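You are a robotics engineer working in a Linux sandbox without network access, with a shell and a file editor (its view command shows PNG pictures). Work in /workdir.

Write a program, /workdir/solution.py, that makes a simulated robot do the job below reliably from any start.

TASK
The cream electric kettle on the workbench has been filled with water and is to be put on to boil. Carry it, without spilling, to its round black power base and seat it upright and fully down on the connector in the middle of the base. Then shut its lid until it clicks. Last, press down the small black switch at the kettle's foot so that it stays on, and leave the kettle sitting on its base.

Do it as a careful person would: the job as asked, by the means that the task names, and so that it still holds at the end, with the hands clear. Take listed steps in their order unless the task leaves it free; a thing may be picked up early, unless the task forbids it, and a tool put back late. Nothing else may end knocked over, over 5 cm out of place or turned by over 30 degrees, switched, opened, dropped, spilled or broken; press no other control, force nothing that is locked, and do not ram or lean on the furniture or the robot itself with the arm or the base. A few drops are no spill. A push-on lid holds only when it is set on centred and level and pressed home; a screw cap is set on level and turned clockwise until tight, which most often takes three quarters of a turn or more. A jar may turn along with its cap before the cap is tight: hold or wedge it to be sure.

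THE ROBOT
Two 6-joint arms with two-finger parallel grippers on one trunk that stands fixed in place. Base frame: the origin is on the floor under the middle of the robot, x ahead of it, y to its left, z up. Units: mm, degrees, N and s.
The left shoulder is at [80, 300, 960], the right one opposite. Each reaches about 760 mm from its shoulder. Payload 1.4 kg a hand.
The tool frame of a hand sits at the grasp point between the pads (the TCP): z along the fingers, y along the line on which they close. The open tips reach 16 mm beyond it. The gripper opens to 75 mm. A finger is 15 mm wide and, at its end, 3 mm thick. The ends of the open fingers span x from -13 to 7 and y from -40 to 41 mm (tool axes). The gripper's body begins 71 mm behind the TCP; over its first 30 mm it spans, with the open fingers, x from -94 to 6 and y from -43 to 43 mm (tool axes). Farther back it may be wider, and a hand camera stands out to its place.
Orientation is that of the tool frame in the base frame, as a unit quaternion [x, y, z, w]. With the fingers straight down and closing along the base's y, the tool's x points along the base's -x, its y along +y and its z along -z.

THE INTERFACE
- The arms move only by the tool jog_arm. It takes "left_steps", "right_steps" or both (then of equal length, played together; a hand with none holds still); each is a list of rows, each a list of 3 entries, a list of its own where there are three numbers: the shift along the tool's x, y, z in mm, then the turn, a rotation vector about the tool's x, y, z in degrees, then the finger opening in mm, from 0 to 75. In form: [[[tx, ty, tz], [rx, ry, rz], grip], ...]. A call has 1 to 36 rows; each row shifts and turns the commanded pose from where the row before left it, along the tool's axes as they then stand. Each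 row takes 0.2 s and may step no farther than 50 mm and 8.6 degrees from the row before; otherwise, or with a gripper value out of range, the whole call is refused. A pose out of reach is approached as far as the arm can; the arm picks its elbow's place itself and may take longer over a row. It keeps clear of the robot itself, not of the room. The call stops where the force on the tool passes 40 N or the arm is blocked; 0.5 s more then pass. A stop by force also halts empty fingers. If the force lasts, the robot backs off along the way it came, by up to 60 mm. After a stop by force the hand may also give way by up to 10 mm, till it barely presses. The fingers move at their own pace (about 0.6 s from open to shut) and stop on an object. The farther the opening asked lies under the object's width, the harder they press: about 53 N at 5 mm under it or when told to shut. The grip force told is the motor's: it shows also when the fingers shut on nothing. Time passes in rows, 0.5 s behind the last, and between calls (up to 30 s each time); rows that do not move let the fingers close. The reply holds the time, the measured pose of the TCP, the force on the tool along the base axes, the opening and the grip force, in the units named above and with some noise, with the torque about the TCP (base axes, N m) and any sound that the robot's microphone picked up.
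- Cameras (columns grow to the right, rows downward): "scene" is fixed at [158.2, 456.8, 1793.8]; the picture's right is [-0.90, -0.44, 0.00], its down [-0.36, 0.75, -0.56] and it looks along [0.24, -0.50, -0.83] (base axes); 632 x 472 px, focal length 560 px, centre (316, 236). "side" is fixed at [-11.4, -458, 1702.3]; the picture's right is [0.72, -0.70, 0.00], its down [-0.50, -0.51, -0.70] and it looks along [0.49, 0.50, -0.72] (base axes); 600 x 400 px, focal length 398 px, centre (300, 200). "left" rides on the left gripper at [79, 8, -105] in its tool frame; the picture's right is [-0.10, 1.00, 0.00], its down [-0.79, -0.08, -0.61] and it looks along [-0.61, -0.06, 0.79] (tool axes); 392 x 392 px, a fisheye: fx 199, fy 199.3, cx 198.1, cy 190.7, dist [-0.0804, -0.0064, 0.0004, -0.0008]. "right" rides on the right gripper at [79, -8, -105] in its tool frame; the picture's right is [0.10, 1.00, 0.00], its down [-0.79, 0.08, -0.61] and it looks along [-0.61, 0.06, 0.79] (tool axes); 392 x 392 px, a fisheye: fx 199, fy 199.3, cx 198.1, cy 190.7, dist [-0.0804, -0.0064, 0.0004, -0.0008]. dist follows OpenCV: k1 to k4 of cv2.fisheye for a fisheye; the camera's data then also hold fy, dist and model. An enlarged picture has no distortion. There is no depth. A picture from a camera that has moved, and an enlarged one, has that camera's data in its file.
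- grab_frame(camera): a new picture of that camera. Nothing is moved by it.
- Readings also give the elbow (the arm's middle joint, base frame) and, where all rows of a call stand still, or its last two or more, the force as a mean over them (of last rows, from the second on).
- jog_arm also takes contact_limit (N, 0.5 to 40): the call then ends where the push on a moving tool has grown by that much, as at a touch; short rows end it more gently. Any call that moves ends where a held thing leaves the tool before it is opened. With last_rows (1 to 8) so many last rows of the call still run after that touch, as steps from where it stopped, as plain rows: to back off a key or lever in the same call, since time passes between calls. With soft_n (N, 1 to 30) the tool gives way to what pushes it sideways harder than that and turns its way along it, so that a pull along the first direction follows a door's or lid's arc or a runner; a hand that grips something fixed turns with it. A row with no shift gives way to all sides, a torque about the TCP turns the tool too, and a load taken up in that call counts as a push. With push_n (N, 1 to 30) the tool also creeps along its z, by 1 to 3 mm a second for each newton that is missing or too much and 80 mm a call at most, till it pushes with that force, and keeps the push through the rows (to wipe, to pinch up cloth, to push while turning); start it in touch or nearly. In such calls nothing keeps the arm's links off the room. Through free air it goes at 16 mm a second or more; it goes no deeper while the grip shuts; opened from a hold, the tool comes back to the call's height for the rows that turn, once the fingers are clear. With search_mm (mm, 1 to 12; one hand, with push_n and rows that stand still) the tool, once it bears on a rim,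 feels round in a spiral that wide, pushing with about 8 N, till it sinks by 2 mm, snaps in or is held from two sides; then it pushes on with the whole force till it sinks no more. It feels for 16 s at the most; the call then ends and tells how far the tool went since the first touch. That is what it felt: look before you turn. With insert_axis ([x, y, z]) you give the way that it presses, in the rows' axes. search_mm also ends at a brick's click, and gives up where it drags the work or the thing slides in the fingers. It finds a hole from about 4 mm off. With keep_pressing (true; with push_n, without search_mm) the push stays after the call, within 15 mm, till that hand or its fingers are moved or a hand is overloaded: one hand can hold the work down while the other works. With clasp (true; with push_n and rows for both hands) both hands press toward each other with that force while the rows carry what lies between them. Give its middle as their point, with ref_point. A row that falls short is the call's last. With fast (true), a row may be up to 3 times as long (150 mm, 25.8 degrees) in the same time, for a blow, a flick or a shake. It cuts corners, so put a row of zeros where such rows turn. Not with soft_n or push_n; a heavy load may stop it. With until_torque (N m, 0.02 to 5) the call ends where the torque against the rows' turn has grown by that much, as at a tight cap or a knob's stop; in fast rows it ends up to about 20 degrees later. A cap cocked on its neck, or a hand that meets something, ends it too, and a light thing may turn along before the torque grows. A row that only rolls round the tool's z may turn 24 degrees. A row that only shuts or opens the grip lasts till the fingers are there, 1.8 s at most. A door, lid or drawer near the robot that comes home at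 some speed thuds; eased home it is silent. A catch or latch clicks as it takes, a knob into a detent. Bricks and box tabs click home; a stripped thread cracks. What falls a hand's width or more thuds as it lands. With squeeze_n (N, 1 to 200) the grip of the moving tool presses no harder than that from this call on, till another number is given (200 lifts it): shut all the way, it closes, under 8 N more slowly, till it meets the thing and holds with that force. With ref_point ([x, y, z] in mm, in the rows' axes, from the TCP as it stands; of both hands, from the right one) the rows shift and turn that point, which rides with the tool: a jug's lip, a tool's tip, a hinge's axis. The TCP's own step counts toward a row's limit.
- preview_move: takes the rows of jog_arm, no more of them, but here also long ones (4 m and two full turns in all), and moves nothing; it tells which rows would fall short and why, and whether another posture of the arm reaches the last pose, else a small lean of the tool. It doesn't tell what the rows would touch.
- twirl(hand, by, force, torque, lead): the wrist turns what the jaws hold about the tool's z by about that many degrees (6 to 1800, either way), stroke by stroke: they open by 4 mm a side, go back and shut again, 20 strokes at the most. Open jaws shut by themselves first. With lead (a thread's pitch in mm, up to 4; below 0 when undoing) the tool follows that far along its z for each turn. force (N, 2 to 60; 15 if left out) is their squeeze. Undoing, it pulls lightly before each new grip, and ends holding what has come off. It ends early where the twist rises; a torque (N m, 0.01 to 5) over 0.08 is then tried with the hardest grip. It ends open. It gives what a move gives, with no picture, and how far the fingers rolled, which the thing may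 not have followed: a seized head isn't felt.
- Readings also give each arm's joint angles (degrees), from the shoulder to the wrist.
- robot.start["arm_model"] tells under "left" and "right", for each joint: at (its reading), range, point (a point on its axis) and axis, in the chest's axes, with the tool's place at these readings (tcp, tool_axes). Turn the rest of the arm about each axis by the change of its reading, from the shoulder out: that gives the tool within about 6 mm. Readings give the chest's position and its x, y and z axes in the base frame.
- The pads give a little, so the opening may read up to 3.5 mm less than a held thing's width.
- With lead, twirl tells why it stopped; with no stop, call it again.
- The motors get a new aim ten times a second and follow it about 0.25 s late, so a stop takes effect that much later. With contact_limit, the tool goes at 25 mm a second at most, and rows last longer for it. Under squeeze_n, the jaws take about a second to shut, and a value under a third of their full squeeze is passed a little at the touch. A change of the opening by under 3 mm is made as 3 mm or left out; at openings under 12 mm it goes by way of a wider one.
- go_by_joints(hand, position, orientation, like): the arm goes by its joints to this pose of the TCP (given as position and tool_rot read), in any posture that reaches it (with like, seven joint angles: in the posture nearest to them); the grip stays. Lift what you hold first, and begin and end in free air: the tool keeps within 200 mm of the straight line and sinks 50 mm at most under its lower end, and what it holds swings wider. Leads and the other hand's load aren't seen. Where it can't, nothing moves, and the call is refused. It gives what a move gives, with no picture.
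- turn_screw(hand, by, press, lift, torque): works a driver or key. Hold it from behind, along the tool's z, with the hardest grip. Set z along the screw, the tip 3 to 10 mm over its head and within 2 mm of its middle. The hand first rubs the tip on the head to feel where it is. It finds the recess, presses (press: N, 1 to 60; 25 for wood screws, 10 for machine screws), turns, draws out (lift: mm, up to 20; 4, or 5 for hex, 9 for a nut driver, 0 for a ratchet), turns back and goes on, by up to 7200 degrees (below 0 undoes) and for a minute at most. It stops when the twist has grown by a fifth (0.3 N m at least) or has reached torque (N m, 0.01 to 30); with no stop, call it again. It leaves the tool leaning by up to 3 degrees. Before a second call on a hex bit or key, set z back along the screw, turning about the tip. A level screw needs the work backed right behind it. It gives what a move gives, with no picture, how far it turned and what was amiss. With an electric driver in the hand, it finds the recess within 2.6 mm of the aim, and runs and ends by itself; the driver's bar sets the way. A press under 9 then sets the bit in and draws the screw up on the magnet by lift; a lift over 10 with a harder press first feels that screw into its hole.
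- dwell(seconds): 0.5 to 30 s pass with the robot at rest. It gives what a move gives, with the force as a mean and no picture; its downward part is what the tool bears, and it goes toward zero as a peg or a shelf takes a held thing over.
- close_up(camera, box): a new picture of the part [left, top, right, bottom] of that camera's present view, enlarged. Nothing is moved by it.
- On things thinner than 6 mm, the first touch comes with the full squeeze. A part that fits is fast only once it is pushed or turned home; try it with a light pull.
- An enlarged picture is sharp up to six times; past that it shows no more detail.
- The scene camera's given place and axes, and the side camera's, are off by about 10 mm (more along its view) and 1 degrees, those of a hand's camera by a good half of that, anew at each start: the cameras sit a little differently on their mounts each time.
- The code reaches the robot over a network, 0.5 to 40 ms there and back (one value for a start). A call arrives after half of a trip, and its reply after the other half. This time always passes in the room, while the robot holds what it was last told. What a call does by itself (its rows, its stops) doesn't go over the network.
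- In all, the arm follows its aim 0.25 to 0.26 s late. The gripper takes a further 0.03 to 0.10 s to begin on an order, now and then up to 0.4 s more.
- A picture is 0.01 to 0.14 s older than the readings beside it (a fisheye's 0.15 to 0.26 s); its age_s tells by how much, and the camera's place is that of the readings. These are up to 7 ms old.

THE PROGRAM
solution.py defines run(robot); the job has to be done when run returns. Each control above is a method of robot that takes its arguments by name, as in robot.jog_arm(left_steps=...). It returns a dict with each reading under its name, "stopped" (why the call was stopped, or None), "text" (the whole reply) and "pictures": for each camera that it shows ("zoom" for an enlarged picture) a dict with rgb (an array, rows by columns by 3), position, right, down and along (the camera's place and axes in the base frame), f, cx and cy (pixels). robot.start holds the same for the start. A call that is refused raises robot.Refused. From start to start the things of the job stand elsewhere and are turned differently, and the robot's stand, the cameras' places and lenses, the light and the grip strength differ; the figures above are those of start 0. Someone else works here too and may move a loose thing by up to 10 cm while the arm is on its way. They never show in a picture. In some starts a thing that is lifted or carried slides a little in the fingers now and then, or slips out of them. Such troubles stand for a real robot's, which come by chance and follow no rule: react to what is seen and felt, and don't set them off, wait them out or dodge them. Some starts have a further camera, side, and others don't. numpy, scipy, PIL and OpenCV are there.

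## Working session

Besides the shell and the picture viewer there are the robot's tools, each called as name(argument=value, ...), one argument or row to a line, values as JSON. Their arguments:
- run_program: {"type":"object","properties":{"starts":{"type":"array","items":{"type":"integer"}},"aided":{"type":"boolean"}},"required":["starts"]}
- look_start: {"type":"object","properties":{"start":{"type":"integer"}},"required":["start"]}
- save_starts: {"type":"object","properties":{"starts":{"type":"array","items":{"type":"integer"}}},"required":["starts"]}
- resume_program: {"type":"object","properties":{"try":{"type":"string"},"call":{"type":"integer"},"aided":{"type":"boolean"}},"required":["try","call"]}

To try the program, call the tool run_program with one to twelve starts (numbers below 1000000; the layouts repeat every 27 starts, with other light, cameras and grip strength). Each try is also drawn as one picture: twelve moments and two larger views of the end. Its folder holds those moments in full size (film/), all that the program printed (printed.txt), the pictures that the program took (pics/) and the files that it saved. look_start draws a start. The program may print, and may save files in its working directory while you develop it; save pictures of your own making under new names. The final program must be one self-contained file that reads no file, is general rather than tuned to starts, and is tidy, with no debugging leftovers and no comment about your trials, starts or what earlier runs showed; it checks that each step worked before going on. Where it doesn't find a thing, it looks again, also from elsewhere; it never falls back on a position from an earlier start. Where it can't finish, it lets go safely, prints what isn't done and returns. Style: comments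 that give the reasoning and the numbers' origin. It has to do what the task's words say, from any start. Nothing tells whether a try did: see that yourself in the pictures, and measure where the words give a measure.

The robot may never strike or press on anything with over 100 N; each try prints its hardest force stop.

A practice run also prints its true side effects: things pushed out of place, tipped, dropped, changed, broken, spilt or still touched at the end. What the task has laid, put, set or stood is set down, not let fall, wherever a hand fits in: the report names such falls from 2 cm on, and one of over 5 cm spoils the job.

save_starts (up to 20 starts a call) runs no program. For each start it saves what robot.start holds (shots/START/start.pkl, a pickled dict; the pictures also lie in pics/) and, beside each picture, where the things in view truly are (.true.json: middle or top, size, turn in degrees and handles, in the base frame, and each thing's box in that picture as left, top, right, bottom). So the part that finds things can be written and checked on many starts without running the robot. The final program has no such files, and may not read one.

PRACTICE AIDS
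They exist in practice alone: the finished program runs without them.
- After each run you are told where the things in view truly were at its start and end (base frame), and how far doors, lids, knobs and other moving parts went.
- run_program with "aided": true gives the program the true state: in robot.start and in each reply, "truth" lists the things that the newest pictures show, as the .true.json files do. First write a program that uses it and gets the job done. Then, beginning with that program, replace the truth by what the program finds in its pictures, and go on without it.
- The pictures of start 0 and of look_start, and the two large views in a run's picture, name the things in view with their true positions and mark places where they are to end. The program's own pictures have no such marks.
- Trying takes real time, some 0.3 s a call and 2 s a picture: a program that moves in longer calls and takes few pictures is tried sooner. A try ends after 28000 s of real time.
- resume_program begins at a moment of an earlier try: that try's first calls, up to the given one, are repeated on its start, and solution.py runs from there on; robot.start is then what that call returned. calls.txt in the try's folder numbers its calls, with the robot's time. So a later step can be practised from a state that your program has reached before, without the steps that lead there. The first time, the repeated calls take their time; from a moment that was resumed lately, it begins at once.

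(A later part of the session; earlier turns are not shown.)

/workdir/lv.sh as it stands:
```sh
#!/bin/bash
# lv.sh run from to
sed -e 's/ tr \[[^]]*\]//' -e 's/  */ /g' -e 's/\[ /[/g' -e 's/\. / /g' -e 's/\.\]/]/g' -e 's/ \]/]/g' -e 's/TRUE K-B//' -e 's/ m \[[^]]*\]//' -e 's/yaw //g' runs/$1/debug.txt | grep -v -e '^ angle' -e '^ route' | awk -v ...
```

run_program(
  starts=[11,13,17,7,21,8,6,15,5],
  aided=true,
)

```text
start 11: the program ran to its end; ended at 167 s after 156 calls; force stops 0; side effects: none; picture: runs/022_start11/film.png
truly, at the start (base frame, mm): kettle middle [546.0, 32.0, 954.0], turned -90.0 degrees; kettle base top [596.0, -199.0, 873.0], turned -2.0 degrees; kettle lid middle [547.0, 11.0, 1113.0], turned to 81.9 degrees (shut 0.0, open 82.0); kettle switch middle [450.0, 8.0, 878.0], turned to -0.0 degrees (shut 0.0, open 14.0); plastic sheet middle [480.0, 274.0, 857.0], turned -90.0 degrees; blister mould middle [479.0, 419.0, 860.0], turned -90.0 degrees; kettle base middle [596.0, -199.0, 868.0], turned 178.0 degrees; radio middle [556.0, -466.0, 952.0], turned -90.0 degrees; tea drawer middle [568.0, -336.0, 721.0], slid to 0.0 (shut 0.0, open 330.0); radio volume knob middle [505.0, -518.0, 912.0], turned to 0.0 degrees (shut 0.0, open 270.0); scenery drawer middle [564.0, 194.0, 721.0], slid to 0.0 (shut 0.0, open 330.0); radio tuning knob middle [506.0, -565.0, 912.0], turned to 0.0 degrees (shut 0.0, open 270.0); filament spool middle [488.0, 584.0, 889.0], turned 120.0 degrees; battery charger volts knob middle [709.0, -383.0, 934.0], turned to 0.0 degrees (shut 0.0, open 270.0); vacuum former middle [740.0, 275.0, 902.0], turned -90.0 degrees; battery charger amps knob middle [710.0, -468.0, 934.0],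 turned to 0.0 degrees (shut 0.0, open 270.0)
truly, at the end (base frame, mm): kettle middle [564.0, -202.0, 970.0], turned -176.0 degrees; kettle base top [595.0, -200.0, 873.0], turned 0.0 degrees; kettle lid middle [592.0, -200.0, 1071.0], turned to -0.0 degrees (shut 0.0, open 82.0); kettle switch middle [534.0, -108.0, 885.0], turned to 14.0 degrees (shut 0.0, open 14.0); plastic sheet middle [480.0, 274.0, 857.0], turned -90.0 degrees; radio middle [556.0, -466.0, 952.0], turned -90.0 degrees; blister mould middle [479.0, 419.0, 860.0], turned -90.0 degrees; radio volume knob middle [505.0, -518.0, 912.0], turned to 0.0 degrees (shut 0.0, open 270.0); kettle base middle [595.0, -200.0, 868.0], turned 180.0 degrees; vacuum former vacuum key middle [629.0, 214.0, 898.0], slid to -0.0 (shut 0.0, open 3.0); radio tuning knob middle [506.0, -565.0, 912.0], turned to 0.0 degrees (shut 0.0, open 270.0); vacuum former power switch middle [627.0, 364.0, 898.0], turned to -12.0 degrees (shut -12.0, open 12.0)
truly, parts that move: kettle lid turns from 0 (shut) to 82 (open) degrees: 81.9 at the start, -0 to 81.9 on the way, -0 at the end; kettle switch turns from 0 (shut) to 14 (open) degrees: -0 at the start, -0 to 14 on the way, 14 at the end; tea drawer slides from 0 (shut) to 330 (open) mm: 0 at the start, 0 to 0 on the way, 0 at the end; radio volume knob turns from 0 (shut) to 270 (open) degrees: 0 at the start, 0 to 0 on the way, 0 at the end; scenery drawer slides from 0 (shut) to 330 (open) mm: 0 at the start, 0 to 0 on the way, 0 at the end; radio tuning knob turns from 0 (shut) to 270 (open) degrees: 0 at the start, 0 to 0 on the way, 0 at the end; battery charger volts knob turns from 0 (shut) to 270 (open) degrees: 0 at the start, 0 to 0 on the way, 0 at the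 end; battery charger amps knob turns from 0 (shut) to 270 (open) degrees: 0 at the start, 0 to 0 on the way, 0 at the end
The kettle sits on its base, shut and switched on.

start 13: the program ran to its end; ended at 236 s after 209 calls; force stops 0; side effects: none; picture: runs/022_start13/film.png
truly, at the start (base frame, mm): kettle middle [501.0, 41.0, 952.0], turned -177.0 degrees; kettle base top [585.0, -199.0, 871.0], turned -175.0 degrees; kettle lid middle [479.0, 39.0, 1111.0], turned to 81.9 degrees (shut 0.0, open 82.0); kettle switch middle [472.0, 136.0, 877.0], turned to -0.0 degrees (shut 0.0, open 14.0); plastic sheet middle [497.0, 300.0, 856.0], turned -94.0 degrees; blister mould middle [509.0, 445.0, 858.0], turned -94.0 degrees; radio volume knob middle [456.0, -491.0, 910.0], turned to 0.0 degrees (shut 0.0, open 270.0); radio middle [512.0, -443.0, 951.0], turned -94.0 degrees; scenery drawer middle [574.0, 214.0, 719.0], slid to 0.0 (shut 0.0, open 330.0); vacuum former power switch middle [652.0, 378.0, 896.0], turned to -12.0 degrees (shut -12.0, open 12.0); radio tuning knob middle [453.0, -538.0, 910.0], turned to 0.0 degrees (shut 0.0, open 270.0); tea drawer middle [534.0, -315.0, 719.0], slid to 0.0 (shut 0.0, open 330.0); kettle base middle [585.0, -199.0, 866.0], turned 5.0 degrees; filament spool middle [531.0, 608.0, 887.0], turned 116.0 degrees; vacuum former middle [757.0, 280.0, 901.0], turned -94.0 degrees; battery charger volts knob middle [671.0, -373.0, 933.0], turned to 0.0 degrees (shut 0.0, open 270.0)
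truly, at the end (base frame, mm): kettle middle [557.0, -183.0, 968.0], turned 150.0 degrees; kettle base top [585.0, -200.0, 871.0], turned -175.0 degrees; kettle lid middle [581.0, -197.0, 1069.0], turned to -0.0 degrees (shut 0.0, open 82.0); kettle switch middle [584.0, -88.0, 883.0], turned to 14.0 degrees (shut 0.0, open 14.0); radio middle [512.0, -443.0, 951.0], turned -94.0 degrees; radio volume knob middle [456.0, -491.0, 910.0], turned to 0.0 degrees (shut 0.0, open 270.0); plastic sheet middle [497.0, 300.0, 856.0], turned -94.0 degrees; blister mould middle [509.0, 445.0, 858.0], turned -94.0 degrees; kettle base middle [585.0, -200.0, 866.0], turned 5.0 degrees; battery charger volts knob middle [671.0, -373.0, 933.0], turned to 0.0 degrees (shut 0.0, open 270.0); vacuum former vacuum key middle [641.0, 229.0, 896.0], slid to -0.0 (shut 0.0, open 3.0); vacuum former power switch middle [652.0, 378.0, 896.0], turned to -12.0 degrees (shut -12.0, open 12.0); battery charger amps knob middle [664.0, -458.0, 933.0], turned to 0.0 degrees (shut 0.0, open 270.0)
truly, parts that move: kettle lid turns from 0 (shut) to 82 (open) degrees: 81.9 at the start, -0 to 82 on the way, -0 at the end; kettle switch turns from 0 (shut) to 14 (open) degrees: -0 at the start, -0 to 14 on the way, 14 at the end; radio volume knob turns from 0 (shut) to 270 (open) degrees: 0 at the start, 0 to 0 on the way, 0 at the end; scenery drawer slides from 0 (shut) to 330 (open) mm: 0 at the start, 0 to 0 on the way, 0 at the end; vacuum former power switch turns from -12 (shut) to 12 (open) degrees: -12 at the start, -12 to -12 on the way, -12 at the end; radio tuning knob turns from 0 (shut) to 270 (open) degrees: 0 at the start, 0 to 0 on the way, 0 at the end; tea drawer slides from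 0 (shut) to 330 (open) mm: 0 at the start, 0 to 0 on the way, 0 at the end; battery charger volts knob turns from 0 (shut) to 270 (open) degrees: 0 at the start, 0 to 0 on the way, 0 at the end
Setback: the kettle has slipped out of the fingers
The kettle sits on its base, shut and switched on.

start 17: the program ran to its end; ended at 168 s after 147 calls; force stops 1, the hardest at 40 N; side effects: none; picture: runs/022_start17/film.png
truly, at the start (base frame, mm): kettle middle [557.0, 29.0, 959.0], turned -90.0 degrees; kettle base top [613.0, -220.0, 877.0], turned 176.0 degrees; kettle lid middle [557.0, 8.0, 1117.0], turned to 81.9 degrees (shut 0.0, open 82.0); kettle switch middle [460.0, 6.0, 883.0], turned to -0.0 degrees (shut 0.0, open 14.0); plastic sheet middle [493.0, 271.0, 862.0], turned -90.0 degrees; blister mould middle [493.0, 416.0, 864.0], turned -90.0 degrees; kettle base middle [613.0, -220.0, 872.0], turned -4.0 degrees; radio middle [562.0, -469.0, 957.0], turned -90.0 degrees; tea drawer middle [574.0, -339.0, 726.0], slid to 0.0 (shut 0.0, open 330.0); radio volume knob middle [510.0, -521.0, 917.0], turned to 0.0 degrees (shut 0.0, open 270.0); vacuum former power switch middle [641.0, 361.0, 902.0], turned to -12.0 degrees (shut -12.0, open 12.0); vacuum former vacuum key middle [641.0, 211.0, 903.0], slid to -0.0 (shut 0.0, open 3.0); scenery drawer middle [576.0, 191.0, 725.0], slid to 0.0 (shut 0.0, open 330.0); radio tuning knob middle [510.0, -568.0, 917.0], turned to 0.0 degrees (shut 0.0, open 270.0); filament spool middle [504.0, 581.0, 893.0], turned 120.0 degrees; battery charger volts knob middle [716.0, -387.0, 939.0], turned to 0.0 degrees (shut 0.0, open 270.0)
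truly, at the end (base frame, mm): kettle middle [583.0, -222.0, 975.0], turned 170.0 degrees; kettle base top [614.0, -222.0, 877.0], turned 177.0 degrees; kettle lid middle [611.0, -227.0, 1075.0], turned to -0.0 degrees (shut 0.0, open 82.0); kettle switch middle [576.0, -124.0, 889.0], turned to 14.0 degrees (shut 0.0, open 14.0); plastic sheet middle [493.0, 271.0, 862.0], turned -90.0 degrees; blister mould middle [493.0, 416.0, 864.0], turned -90.0 degrees; radio middle [562.0, -469.0, 957.0], turned -90.0 degrees; vacuum former power switch middle [641.0, 361.0, 902.0], turned to -12.0 degrees (shut -12.0, open 12.0); vacuum former vacuum key middle [641.0, 211.0, 903.0], slid to -0.0 (shut 0.0, open 3.0); radio volume knob middle [510.0, -521.0, 917.0], turned to 0.0 degrees (shut 0.0, open 270.0); filament spool middle [504.0, 581.0, 893.0], turned 120.0 degrees; kettle base middle [614.0, -222.0, 872.0], turned -3.0 degrees; radio tuning knob middle [510.0, -568.0, 917.0], turned to 0.0 degrees (shut 0.0, open 270.0)
truly, parts that move: kettle lid turns from 0 (shut) to 82 (open) degrees: 81.9 at the start, -0 to 81.9 on the way, -0 at the end; kettle switch turns from 0 (shut) to 14 (open) degrees: -0 at the start, -0 to 14 on the way, 14 at the end; tea drawer slides from 0 (shut) to 330 (open) mm: 0 at the start, 0 to 0 on the way, 0 at the end; radio volume knob turns from 0 (shut) to 270 (open) degrees: 0 at the start, 0 to 0 on the way, 0 at the end; vacuum former power switch turns from -12 (shut) to 12 (open) degrees: -12 at the start, -12 to -12 on the way, -12 at the end; vacuum former vacuum key slides from 0 (shut) to 3 (open) mm: -0 at the start, -0 to -0 on the way, -0 at the end; scenery drawer slides from 0 (shut) to 330 (open) mm: 0 at the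 start, 0 to 0 on the way, 0 at the end; radio tuning knob turns from 0 (shut) to 270 (open) degrees: 0 at the start, 0 to 0 on the way, 0 at the end
Setback: the base is no longer in this hand's reach
The kettle sits on its base, shut and switched on.

start 7: the program ran to its end; ended at 229 s after 248 calls; force stops 0; side effects: none; picture: runs/022_start7/film.png
truly, at the start (base frame, mm): kettle middle [597.0, 53.0, 957.0], turned 176.0 degrees; kettle base top [676.0, -177.0, 876.0], turned -81.0 degrees; kettle lid middle [575.0, 54.0, 1115.0], turned to 81.9 degrees (shut 0.0, open 82.0); kettle switch middle [580.0, 151.0, 881.0], turned to -0.0 degrees (shut 0.0, open 14.0); plastic sheet middle [587.0, 312.0, 860.0], turned -89.0 degrees; blister mould middle [586.0, 457.0, 862.0], turned -89.0 degrees; radio volume knob middle [615.0, -480.0, 915.0], turned to 0.0 degrees (shut 0.0, open 270.0); radio middle [666.0, -427.0, 955.0], turned -89.0 degrees; kettle base middle [676.0, -177.0, 871.0], turned 99.0 degrees; radio tuning knob middle [615.0, -527.0, 915.0], turned to 0.0 degrees (shut 0.0, open 270.0); tea drawer middle [676.0, -297.0, 724.0], slid to 0.0 (shut 0.0, open 330.0); scenery drawer middle [671.0, 233.0, 724.0], slid to 0.0 (shut 0.0, open 330.0); vacuum former vacuum key middle [736.0, 253.0, 901.0], slid to -0.0 (shut 0.0, open 3.0); vacuum former power switch middle [734.0, 403.0, 901.0], turned to -12.0 degrees (shut -12.0, open 12.0); filament spool middle [594.0, 622.0, 892.0], turned 121.0 degrees; battery charger volts knob middle [818.0, -343.0, 937.0], turned to 0.0 degrees (shut 0.0, open 270.0)
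truly, at the end (base frame, mm): kettle middle [649.0, -162.0, 973.0], turned 151.0 degrees; kettle base top [676.0, -178.0, 876.0], turned -82.0 degrees; kettle lid middle [673.0, -176.0, 1077.0], turned to 2.9 degrees (shut 0.0, open 82.0); kettle switch middle [675.0, -66.0, 897.0], turned to 0.0 degrees (shut 0.0, open 14.0); plastic sheet middle [587.0, 312.0, 860.0], turned -89.0 degrees; kettle base middle [676.0, -178.0, 871.0], turned 98.0 degrees; vacuum former vacuum key middle [736.0, 253.0, 901.0], slid to -0.0 (shut 0.0, open 3.0); scenery drawer middle [671.0, 233.0, 724.0], slid to 0.0 (shut 0.0, open 330.0); blister mould middle [586.0, 457.0, 862.0], turned -89.0 degrees
truly, parts that move: kettle lid turns from 0 (shut) to 82 (open) degrees: 81.9 at the start, 2.9 to 81.9 on the way, 2.9 at the end; kettle switch turns from 0 (shut) to 14 (open) degrees: -0 at the start, -0 to -0 on the way, 0 at the end; radio volume knob turns from 0 (shut) to 270 (open) degrees: 0 at the start, 0 to 0 on the way, 0 at the end; radio tuning knob turns from 0 (shut) to 270 (open) degrees: 0 at the start, 0 to 0 on the way, 0 at the end; tea drawer slides from 0 (shut) to 330 (open) mm: 0 at the start, 0 to 0 on the way, 0 at the end; scenery drawer slides from 0 (shut) to 330 (open) mm: 0 at the start, 0 to 0 on the way, 0 at the end; vacuum former vacuum key slides from 0 (shut) to 3 (open) mm: -0 at the start, -0 to -0 on the way, -0 at the end; vacuum former power switch turns from -12 (shut) to 12 (open) degrees: -12 at the start, -12 to -12 on the way, -12 at the end
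Setback: the kettle has slipped out of the fingers
Setback: the right arm cannot reach [ 472.  -38. 1026.]
Setback: the right arm cannot reach [ 607. -162. 1075.]
Setback: the right arm cannot reach [ 661. -214. 1140.]
Setback: the right arm cannot reach [ 661. -215. 1141.]
Not done: shutting the lid, switching the kettle on

start 21: the program ran to its end; ended at 213 s after 181 calls; force stops 0; side effects: none; picture: runs/022_start21/film.png
truly, at the start (base frame, mm): kettle middle [574.0, 98.0, 965.0], turned -90.0 degrees; kettle base top [618.0, -158.0, 884.0], turned -6.0 degrees; kettle lid middle [575.0, 76.0, 1124.0], turned to 81.9 degrees (shut 0.0, open 82.0); kettle switch middle [478.0, 74.0, 889.0], turned to -0.0 degrees (shut 0.0, open 14.0); plastic sheet middle [508.0, 339.0, 868.0], turned -90.0 degrees; blister mould middle [508.0, 484.0, 871.0], turned -90.0 degrees; scenery drawer middle [592.0, 260.0, 732.0], slid to 0.0 (shut 0.0, open 330.0); vacuum former vacuum key middle [657.0, 280.0, 909.0], slid to -0.0 (shut 0.0, open 3.0); radio volume knob middle [533.0, -453.0, 923.0], turned to 0.0 degrees (shut 0.0, open 270.0); vacuum former power switch middle [656.0, 430.0, 909.0], turned to -12.0 degrees (shut -12.0, open 12.0); radio middle [584.0, -400.0, 963.0], turned -90.0 degrees; radio tuning knob middle [533.0, -499.0, 923.0], turned to 0.0 degrees (shut 0.0, open 270.0); tea drawer middle [595.0, -270.0, 732.0], slid to 0.0 (shut 0.0, open 330.0); kettle base middle [618.0, -158.0, 879.0], turned 174.0 degrees; filament spool middle [517.0, 649.0, 900.0], turned 120.0 degrees; vacuum former middle [768.0, 340.0, 913.0], turned -90.0 degrees
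truly, at the end (base frame, mm): kettle middle [584.0, -160.0, 981.0], turned -175.0 degrees; kettle base top [618.0, -158.0, 884.0], turned -6.0 degrees; kettle lid middle [612.0, -158.0, 1082.0], turned to -0.0 degrees (shut 0.0, open 82.0); kettle switch middle [552.0, -67.0, 896.0], turned to 14.0 degrees (shut 0.0, open 14.0); plastic sheet middle [508.0, 339.0, 868.0], turned -90.0 degrees; radio middle [584.0, -400.0, 963.0], turned -90.0 degrees; radio volume knob middle [533.0, -453.0, 923.0], turned to 0.0 degrees (shut 0.0, open 270.0); blister mould middle [508.0, 484.0, 871.0], turned -90.0 degrees; radio tuning knob middle [533.0, -500.0, 923.0], turned to 0.0 degrees (shut 0.0, open 270.0); vacuum former vacuum key middle [657.0, 280.0, 909.0], slid to -0.0 (shut 0.0, open 3.0); vacuum former power switch middle [656.0, 430.0, 909.0], turned to -12.0 degrees (shut -12.0, open 12.0)
truly, parts that move: kettle lid turns from 0 (shut) to 82 (open) degrees: 81.9 at the start, -0 to 81.9 on the way, -0 at the end; kettle switch turns from 0 (shut) to 14 (open) degrees: -0 at the start, -0 to 14 on the way, 14 at the end; scenery drawer slides from 0 (shut) to 330 (open) mm: 0 at the start, 0 to 0 on the way, 0 at the end; vacuum former vacuum key slides from 0 (shut) to 3 (open) mm: -0 at the start, -0 to -0 on the way, -0 at the end; radio volume knob turns from 0 (shut) to 270 (open) degrees: 0 at the start, 0 to 0 on the way, 0 at the end; vacuum former power switch turns from -12 (shut) to 12 (open) degrees: -12 at the start, -12 to -12 on the way, -12 at the end; radio tuning knob turns from 0 (shut) to 270 (open) degrees: 0 at the start, 0 to 0 on the way, 0 at the end; tea drawer slides from 0 (shut) to 330 (open) mm: 0 at the start, 0 to 0 on the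 way, 0 at the end
Setback: the kettle has slipped out of the fingers
The kettle sits on its base, shut and switched on.

start 8: the program ran to its end; ended at 154 s after 139 calls; force stops 1, the hardest at 40 N; side effects: none; picture: runs/022_start8/film.png
truly, at the start (base frame, mm): kettle middle [590.0, 24.0, 954.0], turned -94.0 degrees; kettle base top [623.0, -227.0, 872.0], turned -107.0 degrees; kettle lid middle [589.0, 3.0, 1112.0], turned to 81.9 degrees (shut 0.0, open 82.0); kettle switch middle [492.0, 8.0, 878.0], turned to -0.0 degrees (shut 0.0, open 14.0); plastic sheet middle [544.0, 270.0, 857.0], turned -94.0 degrees; blister mould middle [556.0, 415.0, 859.0], turned -94.0 degrees; kettle base middle [623.0, -227.0, 867.0], turned 73.0 degrees; radio middle [559.0, -473.0, 952.0], turned -94.0 degrees; radio volume knob middle [504.0, -521.0, 912.0], turned to 0.0 degrees (shut 0.0, open 270.0); tea drawer middle [581.0, -344.0, 721.0], slid to 0.0 (shut 0.0, open 330.0); radio tuning knob middle [500.0, -568.0, 912.0], turned to 0.0 degrees (shut 0.0, open 270.0); scenery drawer middle [621.0, 184.0, 720.0], slid to 0.0 (shut 0.0, open 330.0); vacuum former power switch middle [699.0, 348.0, 897.0], turned to -12.0 degrees (shut -12.0, open 12.0); vacuum former vacuum key middle [688.0, 199.0, 898.0], slid to -0.0 (shut 0.0, open 3.0); filament spool middle [578.0, 579.0, 888.0], turned 116.0 degrees; battery charger volts knob middle [718.0, -403.0, 934.0], turned to 0.0 degrees (shut 0.0, open 270.0)
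truly, at the end (base frame, mm): kettle middle [589.0, -231.0, 970.0], turned -174.0 degrees; kettle base top [623.0, -227.0, 872.0], turned -107.0 degrees; kettle lid middle [616.0, -228.0, 1070.0], turned to -0.0 degrees (shut 0.0, open 82.0); kettle switch middle [555.0, -138.0, 884.0], turned to 14.0 degrees (shut 0.0, open 14.0); plastic sheet middle [544.0, 270.0, 857.0], turned -94.0 degrees; blister mould middle [556.0, 415.0, 859.0], turned -94.0 degrees; radio middle [559.0, -473.0, 952.0], turned -94.0 degrees; radio volume knob middle [504.0, -521.0, 912.0], turned to 0.0 degrees (shut 0.0, open 270.0); kettle base middle [623.0, -227.0, 867.0], turned 73.0 degrees
truly, parts that move: kettle lid turns from 0 (shut) to 82 (open) degrees: 81.9 at the start, -0 to 81.9 on the way, -0 at the end; kettle switch turns from 0 (shut) to 14 (open) degrees: -0 at the start, -0 to 14 on the way, 14 at the end; radio volume knob turns from 0 (shut) to 270 (open) degrees: 0 at the start, 0 to 0 on the way, 0 at the end; tea drawer slides from 0 (shut) to 330 (open) mm: 0 at the start, 0 to 0 on the way, 0 at the end; radio tuning knob turns from 0 (shut) to 270 (open) degrees: 0 at the start, 0 to 0 on the way, 0 at the end; scenery drawer slides from 0 (shut) to 330 (open) mm: 0 at the start, 0 to 0 on the way, 0 at the end; vacuum former power switch turns from -12 (shut) to 12 (open) degrees: -12 at the start, -12 to -12 on the way, -12 at the end; vacuum former vacuum key slides from 0 (shut) to 3 (open) mm: -0 at the start, -0 to -0 on the way, -0 at the end
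Setback: left arm stopped in row 3 (left hand): the force on the tool passed its limit at 40 N (the readings are from after the stop); the commanded pose is now the measured one
The kettle sits on its base, shut and switched on.

start 6: the program ran to its end; ended at 148 s after 136 calls; force stops 0; side effects: none; picture: runs/022_start6/film.png
truly, at the start (base frame, mm): kettle middle [572.0, 81.0, 967.0], turned 177.0 degrees; kettle base top [634.0, -167.0, 886.0], turned 87.0 degrees; kettle lid middle [551.0, 81.0, 1126.0], turned to 81.9 degrees (shut 0.0, open 82.0); kettle switch middle [553.0, 178.0, 891.0], turned to -0.0 degrees (shut 0.0, open 14.0); plastic sheet middle [526.0, 306.0, 870.0], turned -91.0 degrees; blister mould middle [529.0, 451.0, 873.0], turned -91.0 degrees; scenery drawer middle [608.0, 224.0, 734.0], slid to 0.0 (shut 0.0, open 330.0); vacuum former vacuum key middle [674.0, 243.0, 911.0], slid to -0.0 (shut 0.0, open 3.0); vacuum former power switch middle [676.0, 393.0, 911.0], turned to -12.0 degrees (shut -12.0, open 12.0); radio volume knob middle [531.0, -486.0, 925.0], turned to 0.0 degrees (shut 0.0, open 270.0); radio middle [584.0, -435.0, 965.0], turned -91.0 degrees; radio tuning knob middle [530.0, -533.0, 925.0], turned to 0.0 degrees (shut 0.0, open 270.0); tea drawer middle [598.0, -306.0, 734.0], slid to 0.0 (shut 0.0, open 330.0); filament spool middle [542.0, 616.0, 902.0], turned 119.0 degrees; kettle base middle [634.0, -167.0, 881.0], turned -93.0 degrees; vacuum former middle [786.0, 301.0, 915.0], turned -91.0 degrees
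truly, at the end (base frame, mm): kettle middle [605.0, -153.0, 983.0], turned 150.0 degrees; kettle base top [634.0, -167.0, 886.0], turned 87.0 degrees; kettle lid middle [629.0, -168.0, 1084.0], turned to -0.0 degrees (shut 0.0, open 82.0); kettle switch middle [632.0, -59.0, 898.0], turned to 14.0 degrees (shut 0.0, open 14.0); radio middle [584.0, -435.0, 965.0], turned -91.0 degrees; radio volume knob middle [531.0, -486.0, 925.0], turned to 0.0 degrees (shut 0.0, open 270.0); plastic sheet middle [526.0, 306.0, 870.0], turned -91.0 degrees; radio tuning knob middle [530.0, -533.0, 925.0], turned to 0.0 degrees (shut 0.0, open 270.0); blister mould middle [529.0, 451.0, 873.0], turned -91.0 degrees
truly, parts that move: kettle lid turns from 0 (shut) to 82 (open) degrees: 81.9 at the start, -0 to 81.9 on the way, -0 at the end; kettle switch turns from 0 (shut) to 14 (open) degrees: -0 at the start, -0 to 14 on the way, 14 at the end; scenery drawer slides from 0 (shut) to 330 (open) mm: 0 at the start, 0 to 0 on the way, 0 at the end; vacuum former vacuum key slides from 0 (shut) to 3 (open) mm: -0 at the start, -0 to -0 on the way, -0 at the end; vacuum former power switch turns from -12 (shut) to 12 (open) degrees: -12 at the start, -12 to -12 on the way, -12 at the end; radio volume knob turns from 0 (shut) to 270 (open) degrees: 0 at the start, 0 to 0 on the way, 0 at the end; radio tuning knob turns from 0 (shut) to 270 (open) degrees: 0 at the start, 0 to 0 on the way, 0 at the end; tea drawer slides from 0 (shut) to 330 (open) mm: 0 at the start, 0 to 0 on the way, 0 at the end
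The kettle sits on its base, shut and switched on.

start 15: the program ran to its end; ended at 166 s after 148 calls; force stops 0; side effects: none; picture: runs/022_start15/film.png
truly, at the start (base frame, mm): kettle middle [584.0, 60.0, 959.0], turned -89.0 degrees; kettle base top [606.0, -155.0, 878.0], turned -91.0 degrees; kettle lid middle [585.0, 38.0, 1117.0], turned to 81.9 degrees (shut 0.0, open 82.0); kettle switch middle [487.0, 34.0, 883.0], turned to -0.0 degrees (shut 0.0, open 14.0); plastic sheet middle [514.0, 300.0, 862.0], turned -89.0 degrees; blister mould middle [511.0, 445.0, 864.0], turned -89.0 degrees; radio volume knob middle [550.0, -491.0, 917.0], turned to 0.0 degrees (shut 0.0, open 270.0); kettle base middle [606.0, -155.0, 873.0], turned 89.0 degrees; radio middle [600.0, -439.0, 957.0], turned -89.0 degrees; tea drawer middle [610.0, -308.0, 726.0], slid to 0.0 (shut 0.0, open 330.0); scenery drawer middle [599.0, 222.0, 726.0], slid to 0.0 (shut 0.0, open 330.0); vacuum former vacuum key middle [664.0, 243.0, 903.0], slid to -0.0 (shut 0.0, open 3.0); vacuum former power switch middle [660.0, 393.0, 903.0], turned to -12.0 degrees (shut -12.0, open 12.0); radio tuning knob middle [550.0, -538.0, 917.0], turned to 0.0 degrees (shut 0.0, open 270.0); filament spool middle [518.0, 610.0, 894.0], turned 121.0 degrees; battery charger volts knob middle [752.0, -353.0, 939.0], turned to 0.0 degrees (shut 0.0, open 270.0)
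truly, at the end (base frame, mm): kettle middle [573.0, -159.0, 975.0], turned -175.0 degrees; kettle base top [606.0, -155.0, 878.0], turned -91.0 degrees; kettle lid middle [601.0, -157.0, 1076.0], turned to -0.0 degrees (shut 0.0, open 82.0); kettle switch middle [542.0, -66.0, 890.0], turned to 14.0 degrees (shut 0.0, open 14.0); plastic sheet middle [514.0, 300.0, 862.0], turned -89.0 degrees; radio middle [600.0, -439.0, 957.0], turned -89.0 degrees; radio volume knob middle [550.0, -491.0, 917.0], turned to 0.0 degrees (shut 0.0, open 270.0); blister mould middle [511.0, 445.0, 864.0], turned -89.0 degrees; radio tuning knob middle [550.0, -538.0, 917.0], turned to 0.0 degrees (shut 0.0, open 270.0); vacuum former vacuum key middle [664.0, 243.0, 903.0], slid to -0.0 (shut 0.0, open 3.0); kettle base middle [606.0, -155.0, 873.0], turned 89.0 degrees
truly, parts that move: kettle lid turns from 0 (shut) to 82 (open) degrees: 81.9 at the start, -0 to 81.9 on the way, -0 at the end; kettle switch turns from 0 (shut) to 14 (open) degrees: -0 at the start, -0 to 14 on the way, 14 at the end; radio volume knob turns from 0 (shut) to 270 (open) degrees: 0 at the start, 0 to 0 on the way, 0 at the end; tea drawer slides from 0 (shut) to 330 (open) mm: 0 at the start, 0 to 0 on the way, 0 at the end; scenery drawer slides from 0 (shut) to 330 (open) mm: 0 at the start, 0 to 0 on the way, 0 at the end; vacuum former vacuum key slides from 0 (shut) to 3 (open) mm: -0 at the start, -0 to -0 on the way, -0 at the end; vacuum former power switch turns from -12 (shut) to 12 (open) degrees: -12 at the start, -12 to -12 on the way, -12 at the end; radio tuning knob turns from 0 (shut) to 270 (open) degrees: 0 at the start, 0 to 0 on the way, 0 at the end
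The kettle sits on its base, shut and switched on.

start 5: the program ran to its end; ended at 165 s after 145 calls; force stops 0; side effects: none; picture: runs/022_start5/film.png
truly, at the start (base frame, mm): kettle middle [504.0, 143.0, 963.0], turned -177.0 degrees; kettle base top [610.0, -71.0, 882.0], turned -105.0 degrees; kettle lid middle [482.0, 141.0, 1121.0], turned to 81.9 degrees (shut 0.0, open 82.0); kettle switch middle [475.0, 238.0, 887.0], turned to -0.0 degrees (shut 0.0, open 14.0); plastic sheet middle [456.0, 362.0, 866.0], turned -84.0 degrees; blister mould middle [440.0, 506.0, 869.0], turned -84.0 degrees; radio volume knob middle [563.0, -423.0, 921.0], turned to 0.0 degrees (shut 0.0, open 270.0); vacuum former vacuum key middle [610.0, 318.0, 907.0], slid to -0.0 (shut 0.0, open 3.0); scenery drawer middle [548.0, 291.0, 730.0], slid to 0.0 (shut 0.0, open 330.0); radio middle [609.0, -366.0, 961.0], turned -84.0 degrees; radio tuning knob middle [568.0, -470.0, 921.0], turned to 0.0 degrees (shut 0.0, open 270.0); vacuum former power switch middle [593.0, 467.0, 907.0], turned to -12.0 degrees (shut -12.0, open 12.0); tea drawer middle [606.0, -235.0, 730.0], slid to 0.0 (shut 0.0, open 330.0); kettle base middle [610.0, -71.0, 877.0], turned 75.0 degrees; vacuum former middle [714.0, 390.0, 911.0], turned -84.0 degrees; vacuum former lid middle [727.0, 391.0, 977.0], turned to -0.0 degrees (shut 0.0, open 100.0)
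truly, at the end (base frame, mm): kettle middle [580.0, -51.0, 979.0], turned 149.0 degrees; kettle base top [610.0, -71.0, 882.0], turned -105.0 degrees; kettle lid middle [604.0, -66.0, 1080.0], turned to -0.0 degrees (shut 0.0, open 82.0); kettle switch middle [609.0, 43.0, 894.0], turned to 14.0 degrees (shut 0.0, open 14.0); plastic sheet middle [456.0, 362.0, 866.0], turned -84.0 degrees; radio middle [609.0, -366.0, 961.0], turned -84.0 degrees; radio volume knob middle [563.0, -423.0, 921.0], turned to 0.0 degrees (shut 0.0, open 270.0); radio tuning knob middle [568.0, -470.0, 921.0], turned to 0.0 degrees (shut 0.0, open 270.0); vacuum former vacuum key middle [610.0, 318.0, 907.0], slid to -0.0 (shut 0.0, open 3.0); blister mould middle [440.0, 506.0, 869.0], turned -84.0 degrees; vacuum former power switch middle [593.0, 467.0, 907.0], turned to -12.0 degrees (shut -12.0, open 12.0)
truly, parts that move: kettle lid turns from 0 (shut) to 82 (open) degrees: 81.9 at the start, -0 to 82 on the way, -0 at the end; kettle switch turns from 0 (shut) to 14 (open) degrees: -0 at the start, -0 to 14 on the way, 14 at the end; radio volume knob turns from 0 (shut) to 270 (open) degrees: 0 at the start, 0 to 0 on the way, 0 at the end; vacuum former vacuum key slides from 0 (shut) to 3 (open) mm: -0 at the start, -0 to -0 on the way, -0 at the end; scenery drawer slides from 0 (shut) to 330 (open) mm: 0 at the start, 0 to 0 on the way, 0 at the end; radio tuning knob turns from 0 (shut) to 270 (open) degrees: 0 at the start, 0 to 0 on the way, 0 at the end; vacuum former power switch turns from -12 (shut) to 12 (open) degrees: -12 at the start, -12 to -12 on the way, -12 at the end; tea drawer slides from 0 (shut) to 330 (open) mm: 0 at the start, 0 to 0 on the way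, 0 at the end
The kettle sits on its base, shut and switched on.
```

```bash
cd /workdir && cat > lw.sh <<'E'
#!/bin/bash
./lv.sh "$@" | sed -e 's/ B \[[^]]*\]//g' -e 's/ sw -\?0.0//' -e 's/ gap \([0-9.]*\)\/[0-9]*/ g\1/' -e 's/ [0-9.]*s le/ le/' -e 's/  */ /g' | cut -c1-200
E
chmod +x lw.sh; python3 summ.py 022; ./lw.sh 022_start7 | sed -n '/FAULT NOW/,$p' | grep -v search | sed -e 's/ e \[[^]]*\] \[[^]]*\]//' -e 's/ [lr] \[[^]]*\] \[[^]]*\] |/ |/' | head -64
```

```text
022_start5     looks 27 searches 1 setb 0 seen xy<4.9 z 11.9..15.3 tilt<1.5 | true end [-3.4  3.6 16.2] maxtilt 2 maxz 38 Bmoved 0 clicks -7,-9  OK
022_start6     looks 23 searches 2 setb 0 seen xy<2.7 z 12.2..14.4 tilt<0.6 | true end [-2.4 -2.4 16.6] maxtilt 1 maxz 36 Bmoved 0 clicks -15,-9  OK
022_start7     looks 47 searches 1 setb 5 seen xy<1.4 z 11.2..14.3 tilt<0.8 | true end [-0.3  0.4 16.2] maxtilt 17 maxz 39 Bmoved 1 clicks   Not done: shutting the lid, switching the kettle on
022_start8     looks 26 searches 1 setb 1 seen xy<4.5 z 13.7..16.0 tilt<1.5 | true end [-3.2 -1.3 16.2] maxtilt 2 maxz 40 Bmoved 0 clicks -13,-9  OK
022_start11    looks 30 searches 0 setb 0 seen xy<2.0 z 12.3..14.0 tilt<0.5 | true end [ 0.6 -0.2 16.4] maxtilt 14 maxz 39 Bmoved 1 clicks 14,-9,-5  OK
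022_start13    looks 39 searches 3 setb 1 seen xy<7.1 z 11.5..18.1 tilt<3.6 | true end [-1.4  1.6 15.5] maxtilt 14 maxz 38 Bmoved 1 clicks -9,-7  OK
022_start15    looks 27 searches 1 setb 0 seen xy<1.5 z 12.7..14.8 tilt<0.7 | true end [-1.6 -1.8 16.4] maxtilt 2 maxz 43 Bmoved 0 clicks -13,-11  OK
022_start17    looks 28 searches 1 setb 1 seen xy<7.2 z 12.4..14.5 tilt<1.1 | true end [-0.1 -5.3 16.3] maxtilt 22 maxz 55 Bmoved 2 clicks -7,-9  OK
022_start21    looks 33 searches 1 setb 1 seen xy<5.0 z 13.2..16.4 tilt<0.9 | true end [-2.4  0.6 16.4] maxtilt 4 maxz 41 Bmoved 0 clicks -11,-11  OK
37 FAULT NOW
38 60.8 r p [577 -54 1053] W 14 F -10.0 g41.5 | [-16.8 83.7 29.7] 127 ax [2.6 -9.4] lid 2.9
39 63.3 r p [576 -105 1157] W 14 F -1.7 g0.0 | [-35 89.9 21.2] 125 ax [-6.5 15.4] lid 2.9
40 Setback: the kettle has slipped out of the fingers
41 66.3 r p [577 -106 1049] W 0 F 6.5 g0.0 | [-34.1 89.6 21.6] 125 ax [-6.2 15.7] lid 2.9
42 67.8 r p [578 -110 1028] W 0 F 1.7 g52.4 | [-36.1 89.3 21.5] 124 ax [-6.1 15.7] lid 2.9
43 70.4 r p [546 -163 1027] W 0 F -0.9 g52.4 | [-36.1 89.3 21.5] 124 ax [-6.1 15.7] lid 2.9
44 73.2 l p [331 280 1180] W 0 F -3.6 g75.1 | [-36.1 89.3 21.5] 124 ax [-6.1 15.7] lid 2.9
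45 77.8 r p [328 -279 1185] W 0 F -1.5 g52.4 | [-36.1 89.3 21.5] 124 ax [-6.1 15.7] lid 2.9
46 L12 le:-/- ri:-/.41 sc:-/.36 K-B [49.1 -2.7 272.2] 144 ax [-34.8 0.5] | [-36.1 89.3 21.5] 124 ax [-6.1 15.7] lid 2.9
48 L13 le:.60 ri:- sc:.58 K-B [-34.8 90.2 19.3] 123 ax [-6.2 14.9] | [-36.1 89.3 21.5] 124 ax [-6.1 15.7] lid 2.9
49 PLAN takes [-1 9.9 -1 35.8] puts [[-1.0, -175.0], [-1.0, -175.0], [-1.0, -175.0], [15.0, 150.0]] -> 15.4 right 150
50 92.8 l p [389 107 1111] W 0 F 1.6 g75.1 | [-36.1 89.3 21.5] 124 ax [-6.1 15.7] lid 2.9
51 97.2 r p [425 -1 1037] W 0 F 2.8 g52.4 | [-36.1 89.3 21.5] 124 ax [-6.1 15.7] lid 2.9
52 L14 le:.60 ri:.55 sc:.58 K-B [-35.1 90.2 19.3] 123 ax [-6.2 14.9] | [-36.1 89.3 21.5] 124 ax [-6.1 15.7] lid 2.9
53 100.4 r p [504 10 983] W 0 F 1.1 g52.4 | [-36.1 89.3 21.5] 124 ax [-6.1 15.7] lid 2.9
54 L15 le:.61 ri:.57 sc:.58 K-B [-34.2 89.9 19.3] 123 ax [-6.3 15] | [-36.1 89.3 21.5] 124 ax [-6.1 15.7] lid 2.9
55 102.8 r p [519 19 972] W 0 F 1.0 g52.4 | [-36.1 89.3 21.5] 124 ax [-6.1 15.7] lid 2.9
56 L16 le:.62 ri:.57 sc:.57 K-B [-34.1 89.7 19.3] 124 ax [-6.3 15] | [-36.1 89.3 21.5] 124 ax [-6.1 15.7] lid 2.9
57 104.8 r p [526 24 971] W 0 F 1.4 g52.4 | [-36.1 89.3 21.5] 124 ax [-6.1 15.7] lid 2.9
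58 106.7 r p [562 47 968] W 0 F 1.4 g52.4 | [-36.1 89.3 21.5] 124 ax [-6.1 15.7] lid 2.9
59 L17 le:.60 ri:.58 sc:.54 K-B [-34.1 89.6 19.3] 124 ax [-6.3 15] | [-36.1 89.3 21.5] 124 ax [-6.1 15.7] lid 2.9
60 108.8 r p [569 52 967] W 0 F 0.8 g52.4 | [-36.1 89.3 21.5] 124 ax [-6.1 15.7] lid 2.9
61 L18 le:.60 ri:.59 sc:.53 K-B [-34 89.4 19.4] 124 ax [-6.3 15] | [-36.1 89.3 21.5] 124 ax [-6.1 15.7] lid 2.9
62 110.5 r p [568 53 968] W 0 F 0.4 g52.4 | [-36.1 89.3 21.5] 124 ax [-6.1 15.7] lid 2.9
63 111.9 r p [569 52 967] W 0 F -0.3 g23.5 | [-36.8 89.6 21] 123 ax [-5.8 15.5] lid 2.9
64 L19 le:.57/- ri:.56/- sc:.55/.46 K-B [-35.7 90.2 19.5] 123 ax [-5.9 15.1] | [-36.8 89.6 21] 123 ax [-5.8 15.5] lid 2.9
65 115.5 r p [572 49 973] W 14 F -16.0 g23.5 | [-37.8 90.6 21] 123 ax [-5.8 15.5] lid 2.9
66 118.7 r p [581 20 1019] W 14 F -18.3 g23.5 | [-38.8 92.2 27.8] 124 ax [0.6 1.3] lid 2.9
67 L20 le:.48/- ri:.55/- sc:.55/.47 K-B [-39.4 92.1 27.3] 124 ax [1.2 1.6] | [-38.8 92.2 27.8] 124 ax [0.6 1.3] lid 2.9
68 121.7 r p [575 -39 1024] W 14 F -14.8 g23.5 | [-22.3 41.1 39.3] 135 ax [0 0.2] lid 2.9
69 L21 le:.54/.58 ri:.56/- sc:.51/.57 K-B [-20.3 39.9 37.9] 134 ax [-0.4 1] | [-22.3 41.1 39.3] 135 ax [0 0.2] lid 2.9
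70 124.7 r p [567 -78 1023] W 14 F -12.8 g23.1 | [-11 19.9 39.4] 146 ax [0.1 -0.2] lid 2.9
71 L22 le:.51/.62 ri:.58/- sc:.49/.63 K-B [-10 18.1 38] 146 ax [-0.4 0.4] | [-11 19.9 39.4] 146 ax [0.1 -0.2] lid 2.9
72 127.4 r p [573 -105 1020] W 14 F -12.6 g23.1 | [-1.5 1.1 33.8] 150 ax [1.3 -0.7] lid 2.9
73 L23 le:.48/.62 ri:.56/- sc:.52/.57 K-B [-1 -0.9 30.5] 150 ax [1.1 -0.1] | [-1.5 1.1 33.8] 150 ax [1.3 -0.7] lid 2.9
74 130.4 r p [572 -102 999] W 14 F -9.8 g23.1 | [0.3 1.4 16.9] 151 ax [-0.1 -0.4] lid 2.9
75 133.4 r p [570 -103 993] W 0 F 1.1 g22.1 | [-0.3 0.4 16.2] 151 ax [0.1 0.2] lid 2.9
76 L24 le:.56/.57 ri:.56/- sc:.52/.60 K-B [0.8 -0.5 12] 150 ax [-0.3 0.2] | [-0.3 0.4 16.2] 151 ax [0.1 0.2] lid 2.9
77 135.7 r p [570 -104 997] W 0 F -0.5 g52.0 | [-0.3 0.4 16.2] 151 ax [0.1 0.2] lid 2.9 right hand out of reach, approached as far as the arm can: row 1 (row 1: the arm
78 138.2 r p [539 -158 997] W 0 F -1.0 g52.0 | [-0.3 0.4 16.2] 151 ax [0.1 0.2] lid 2.9
79 L25 le:.60/.56 ri:.50/- sc:.57/.61 K-B [1.1 0.1 11.9] 150 ax [-0.4 0] | [-0.3 0.4 16.2] 151 ax [0.1 0.2] lid 2.9
80 PRESSER right room gap heading pitch [30.2 18.5 225 25 0]
81 146.1 r p [629 -211 1178] W 0 F 0.0 g0.0 | [-0.3 0.4 16.2] 151 ax [0.1 0.2] lid 2.9 right hand out of reach, approached as far as the arm can: row 29 (row 29: the
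82 L26 le:.60/.57 ri:.57/- sc:.60/.65 K-B [1.1 0.6 12.3] 150 ax [-0.2 -0.4] | [-0.3 0.4 16.2] 151 ax [0.1 0.2] lid 2.9
83 147.7 r p [631 -205 1179] W 0 F -1.6 g0.0 | [-0.3 0.4 16.2] 151 ax [0.1 0.2] lid 2.9 right hand out of reach, approached as far as the arm can: row 1 (row 1: the a
84 148.5 r p [631 -204 1177] W 0 F -1.1 g0.0 | [-0.3 0.4 16.2] 151 ax [0.1 0.2] lid 2.9 right hand out of reach, approached as far as the arm can: row 1 (row 1: the a
85 150.0 r p [612 -199 1102] W -3 F 1.5 g0.0 | [-0.3 0.4 16.2] 151 ax [0.1 0.2] lid 2.9
86 151.6 r p [619 -198 1136] W 0 F -2.0 g0.0 | [-0.3 0.4 16.2] 151 ax [0.1 0.2] lid 2.9
87 152.4 r p [611 -194 1156] W 0 F -0.6 g0.0 | [-0.3 0.4 16.2] 151 ax [0.1 0.2] lid 2.9 right hand out of reach, approached as far as the arm can: row 1 (row 1: the arm
88 L27 le:.61/.56 ri:.60/- sc:.62/.67 K-B [1.2 0.7 12.2] 150 ax [-0.2 -0.4] | [-0.3 0.4 16.2] 151 ax [0.1 0.2] lid 2.9
89 156.4 l p [329 279 1181] W 0 F -2.4 g75.1 | [-0.3 0.4 16.2] 151 ax [0.1 0.2] lid 2.9
90 157.2 r p [610 -200 1163] W 0 F -0.3 g0.0 | [-0.3 0.4 16.2] 151 ax [0.1 0.2] lid 2.9 right hand out of reach, approached as far as the arm can: row 1 (row 1: t
91 L28 le:.60/.56 ri:.61/- sc:.64/.60 K-B [0.4 0.1 11.2] 150 ax [0.1 -0.4] | [-0.3 0.4 16.2] 151 ax [0.1 0.2] lid 2.9
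92 PRESSER right room gap heading pitch [29.4 18 225 25 0]
93 159.5 r p [612 -200 1164] W 0 F -0.7 g0.0 | [-0.3 0.4 16.2] 151 ax [0.1 0.2] lid 2.9 right hand out of reach, approached as far as the arm can: row 1 (row 1: the arm 
94 L29 le:.60/.55 ri:.61/- sc:.64/.61 K-B [0.6 0.1 11.2] 150 ax [0.1 -0.4] | [-0.3 0.4 16.2] 151 ax [0.1 0.2] lid 2.9
95 161.2 r p [608 -199 1174] W 0 F -0.2 g0.0 | [-0.3 0.4 16.2] 151 ax [0.1 0.2] lid 2.9 right hand out of reach, approached as far as the arm can: row 1 (row 1: the 
96 161.9 r p [605 -199 1178] W 0 F 0.3 g0.0 | [-0.3 0.4 16.2] 151 ax [0.1 0.2] lid 2.9 right hand out of reach, approached as far as the arm can: row 1 (row 1: the a
97 163.5 r p [581 -187 1087] W -3 F 0.5 g0.0 | [-0.3 0.4 16.2] 151 ax [0.1 0.2] lid 2.9
98 165.0 r p [594 -187 1117] W 0 F -3.7 g0.0 | [-0.3 0.4 16.2] 151 ax [0.1 0.2] lid 2.9
99 166.1 r p [583 -183 1130] W 0 F -3.3 g0.0 | [-0.3 0.4 16.2] 151 ax [0.1 0.2] lid 2.9 right hand out of reach, approached as far as the arm can: row 1 (row 1: th
100 L30 le:.59/.53 ri:.61/.58 sc:.62/.62 K-B [0 -0 12.2] 150 ax [0.7 -0.3] | [-0.3 0.4 16.2] 151 ax [0.1 0.2] lid 2.9
101 168.4 l p [330 280 1177] W 0 F 0.2 g75.1 | [-0.3 0.4 16.2] 151 ax [0.1 0.2] lid 2.9
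```

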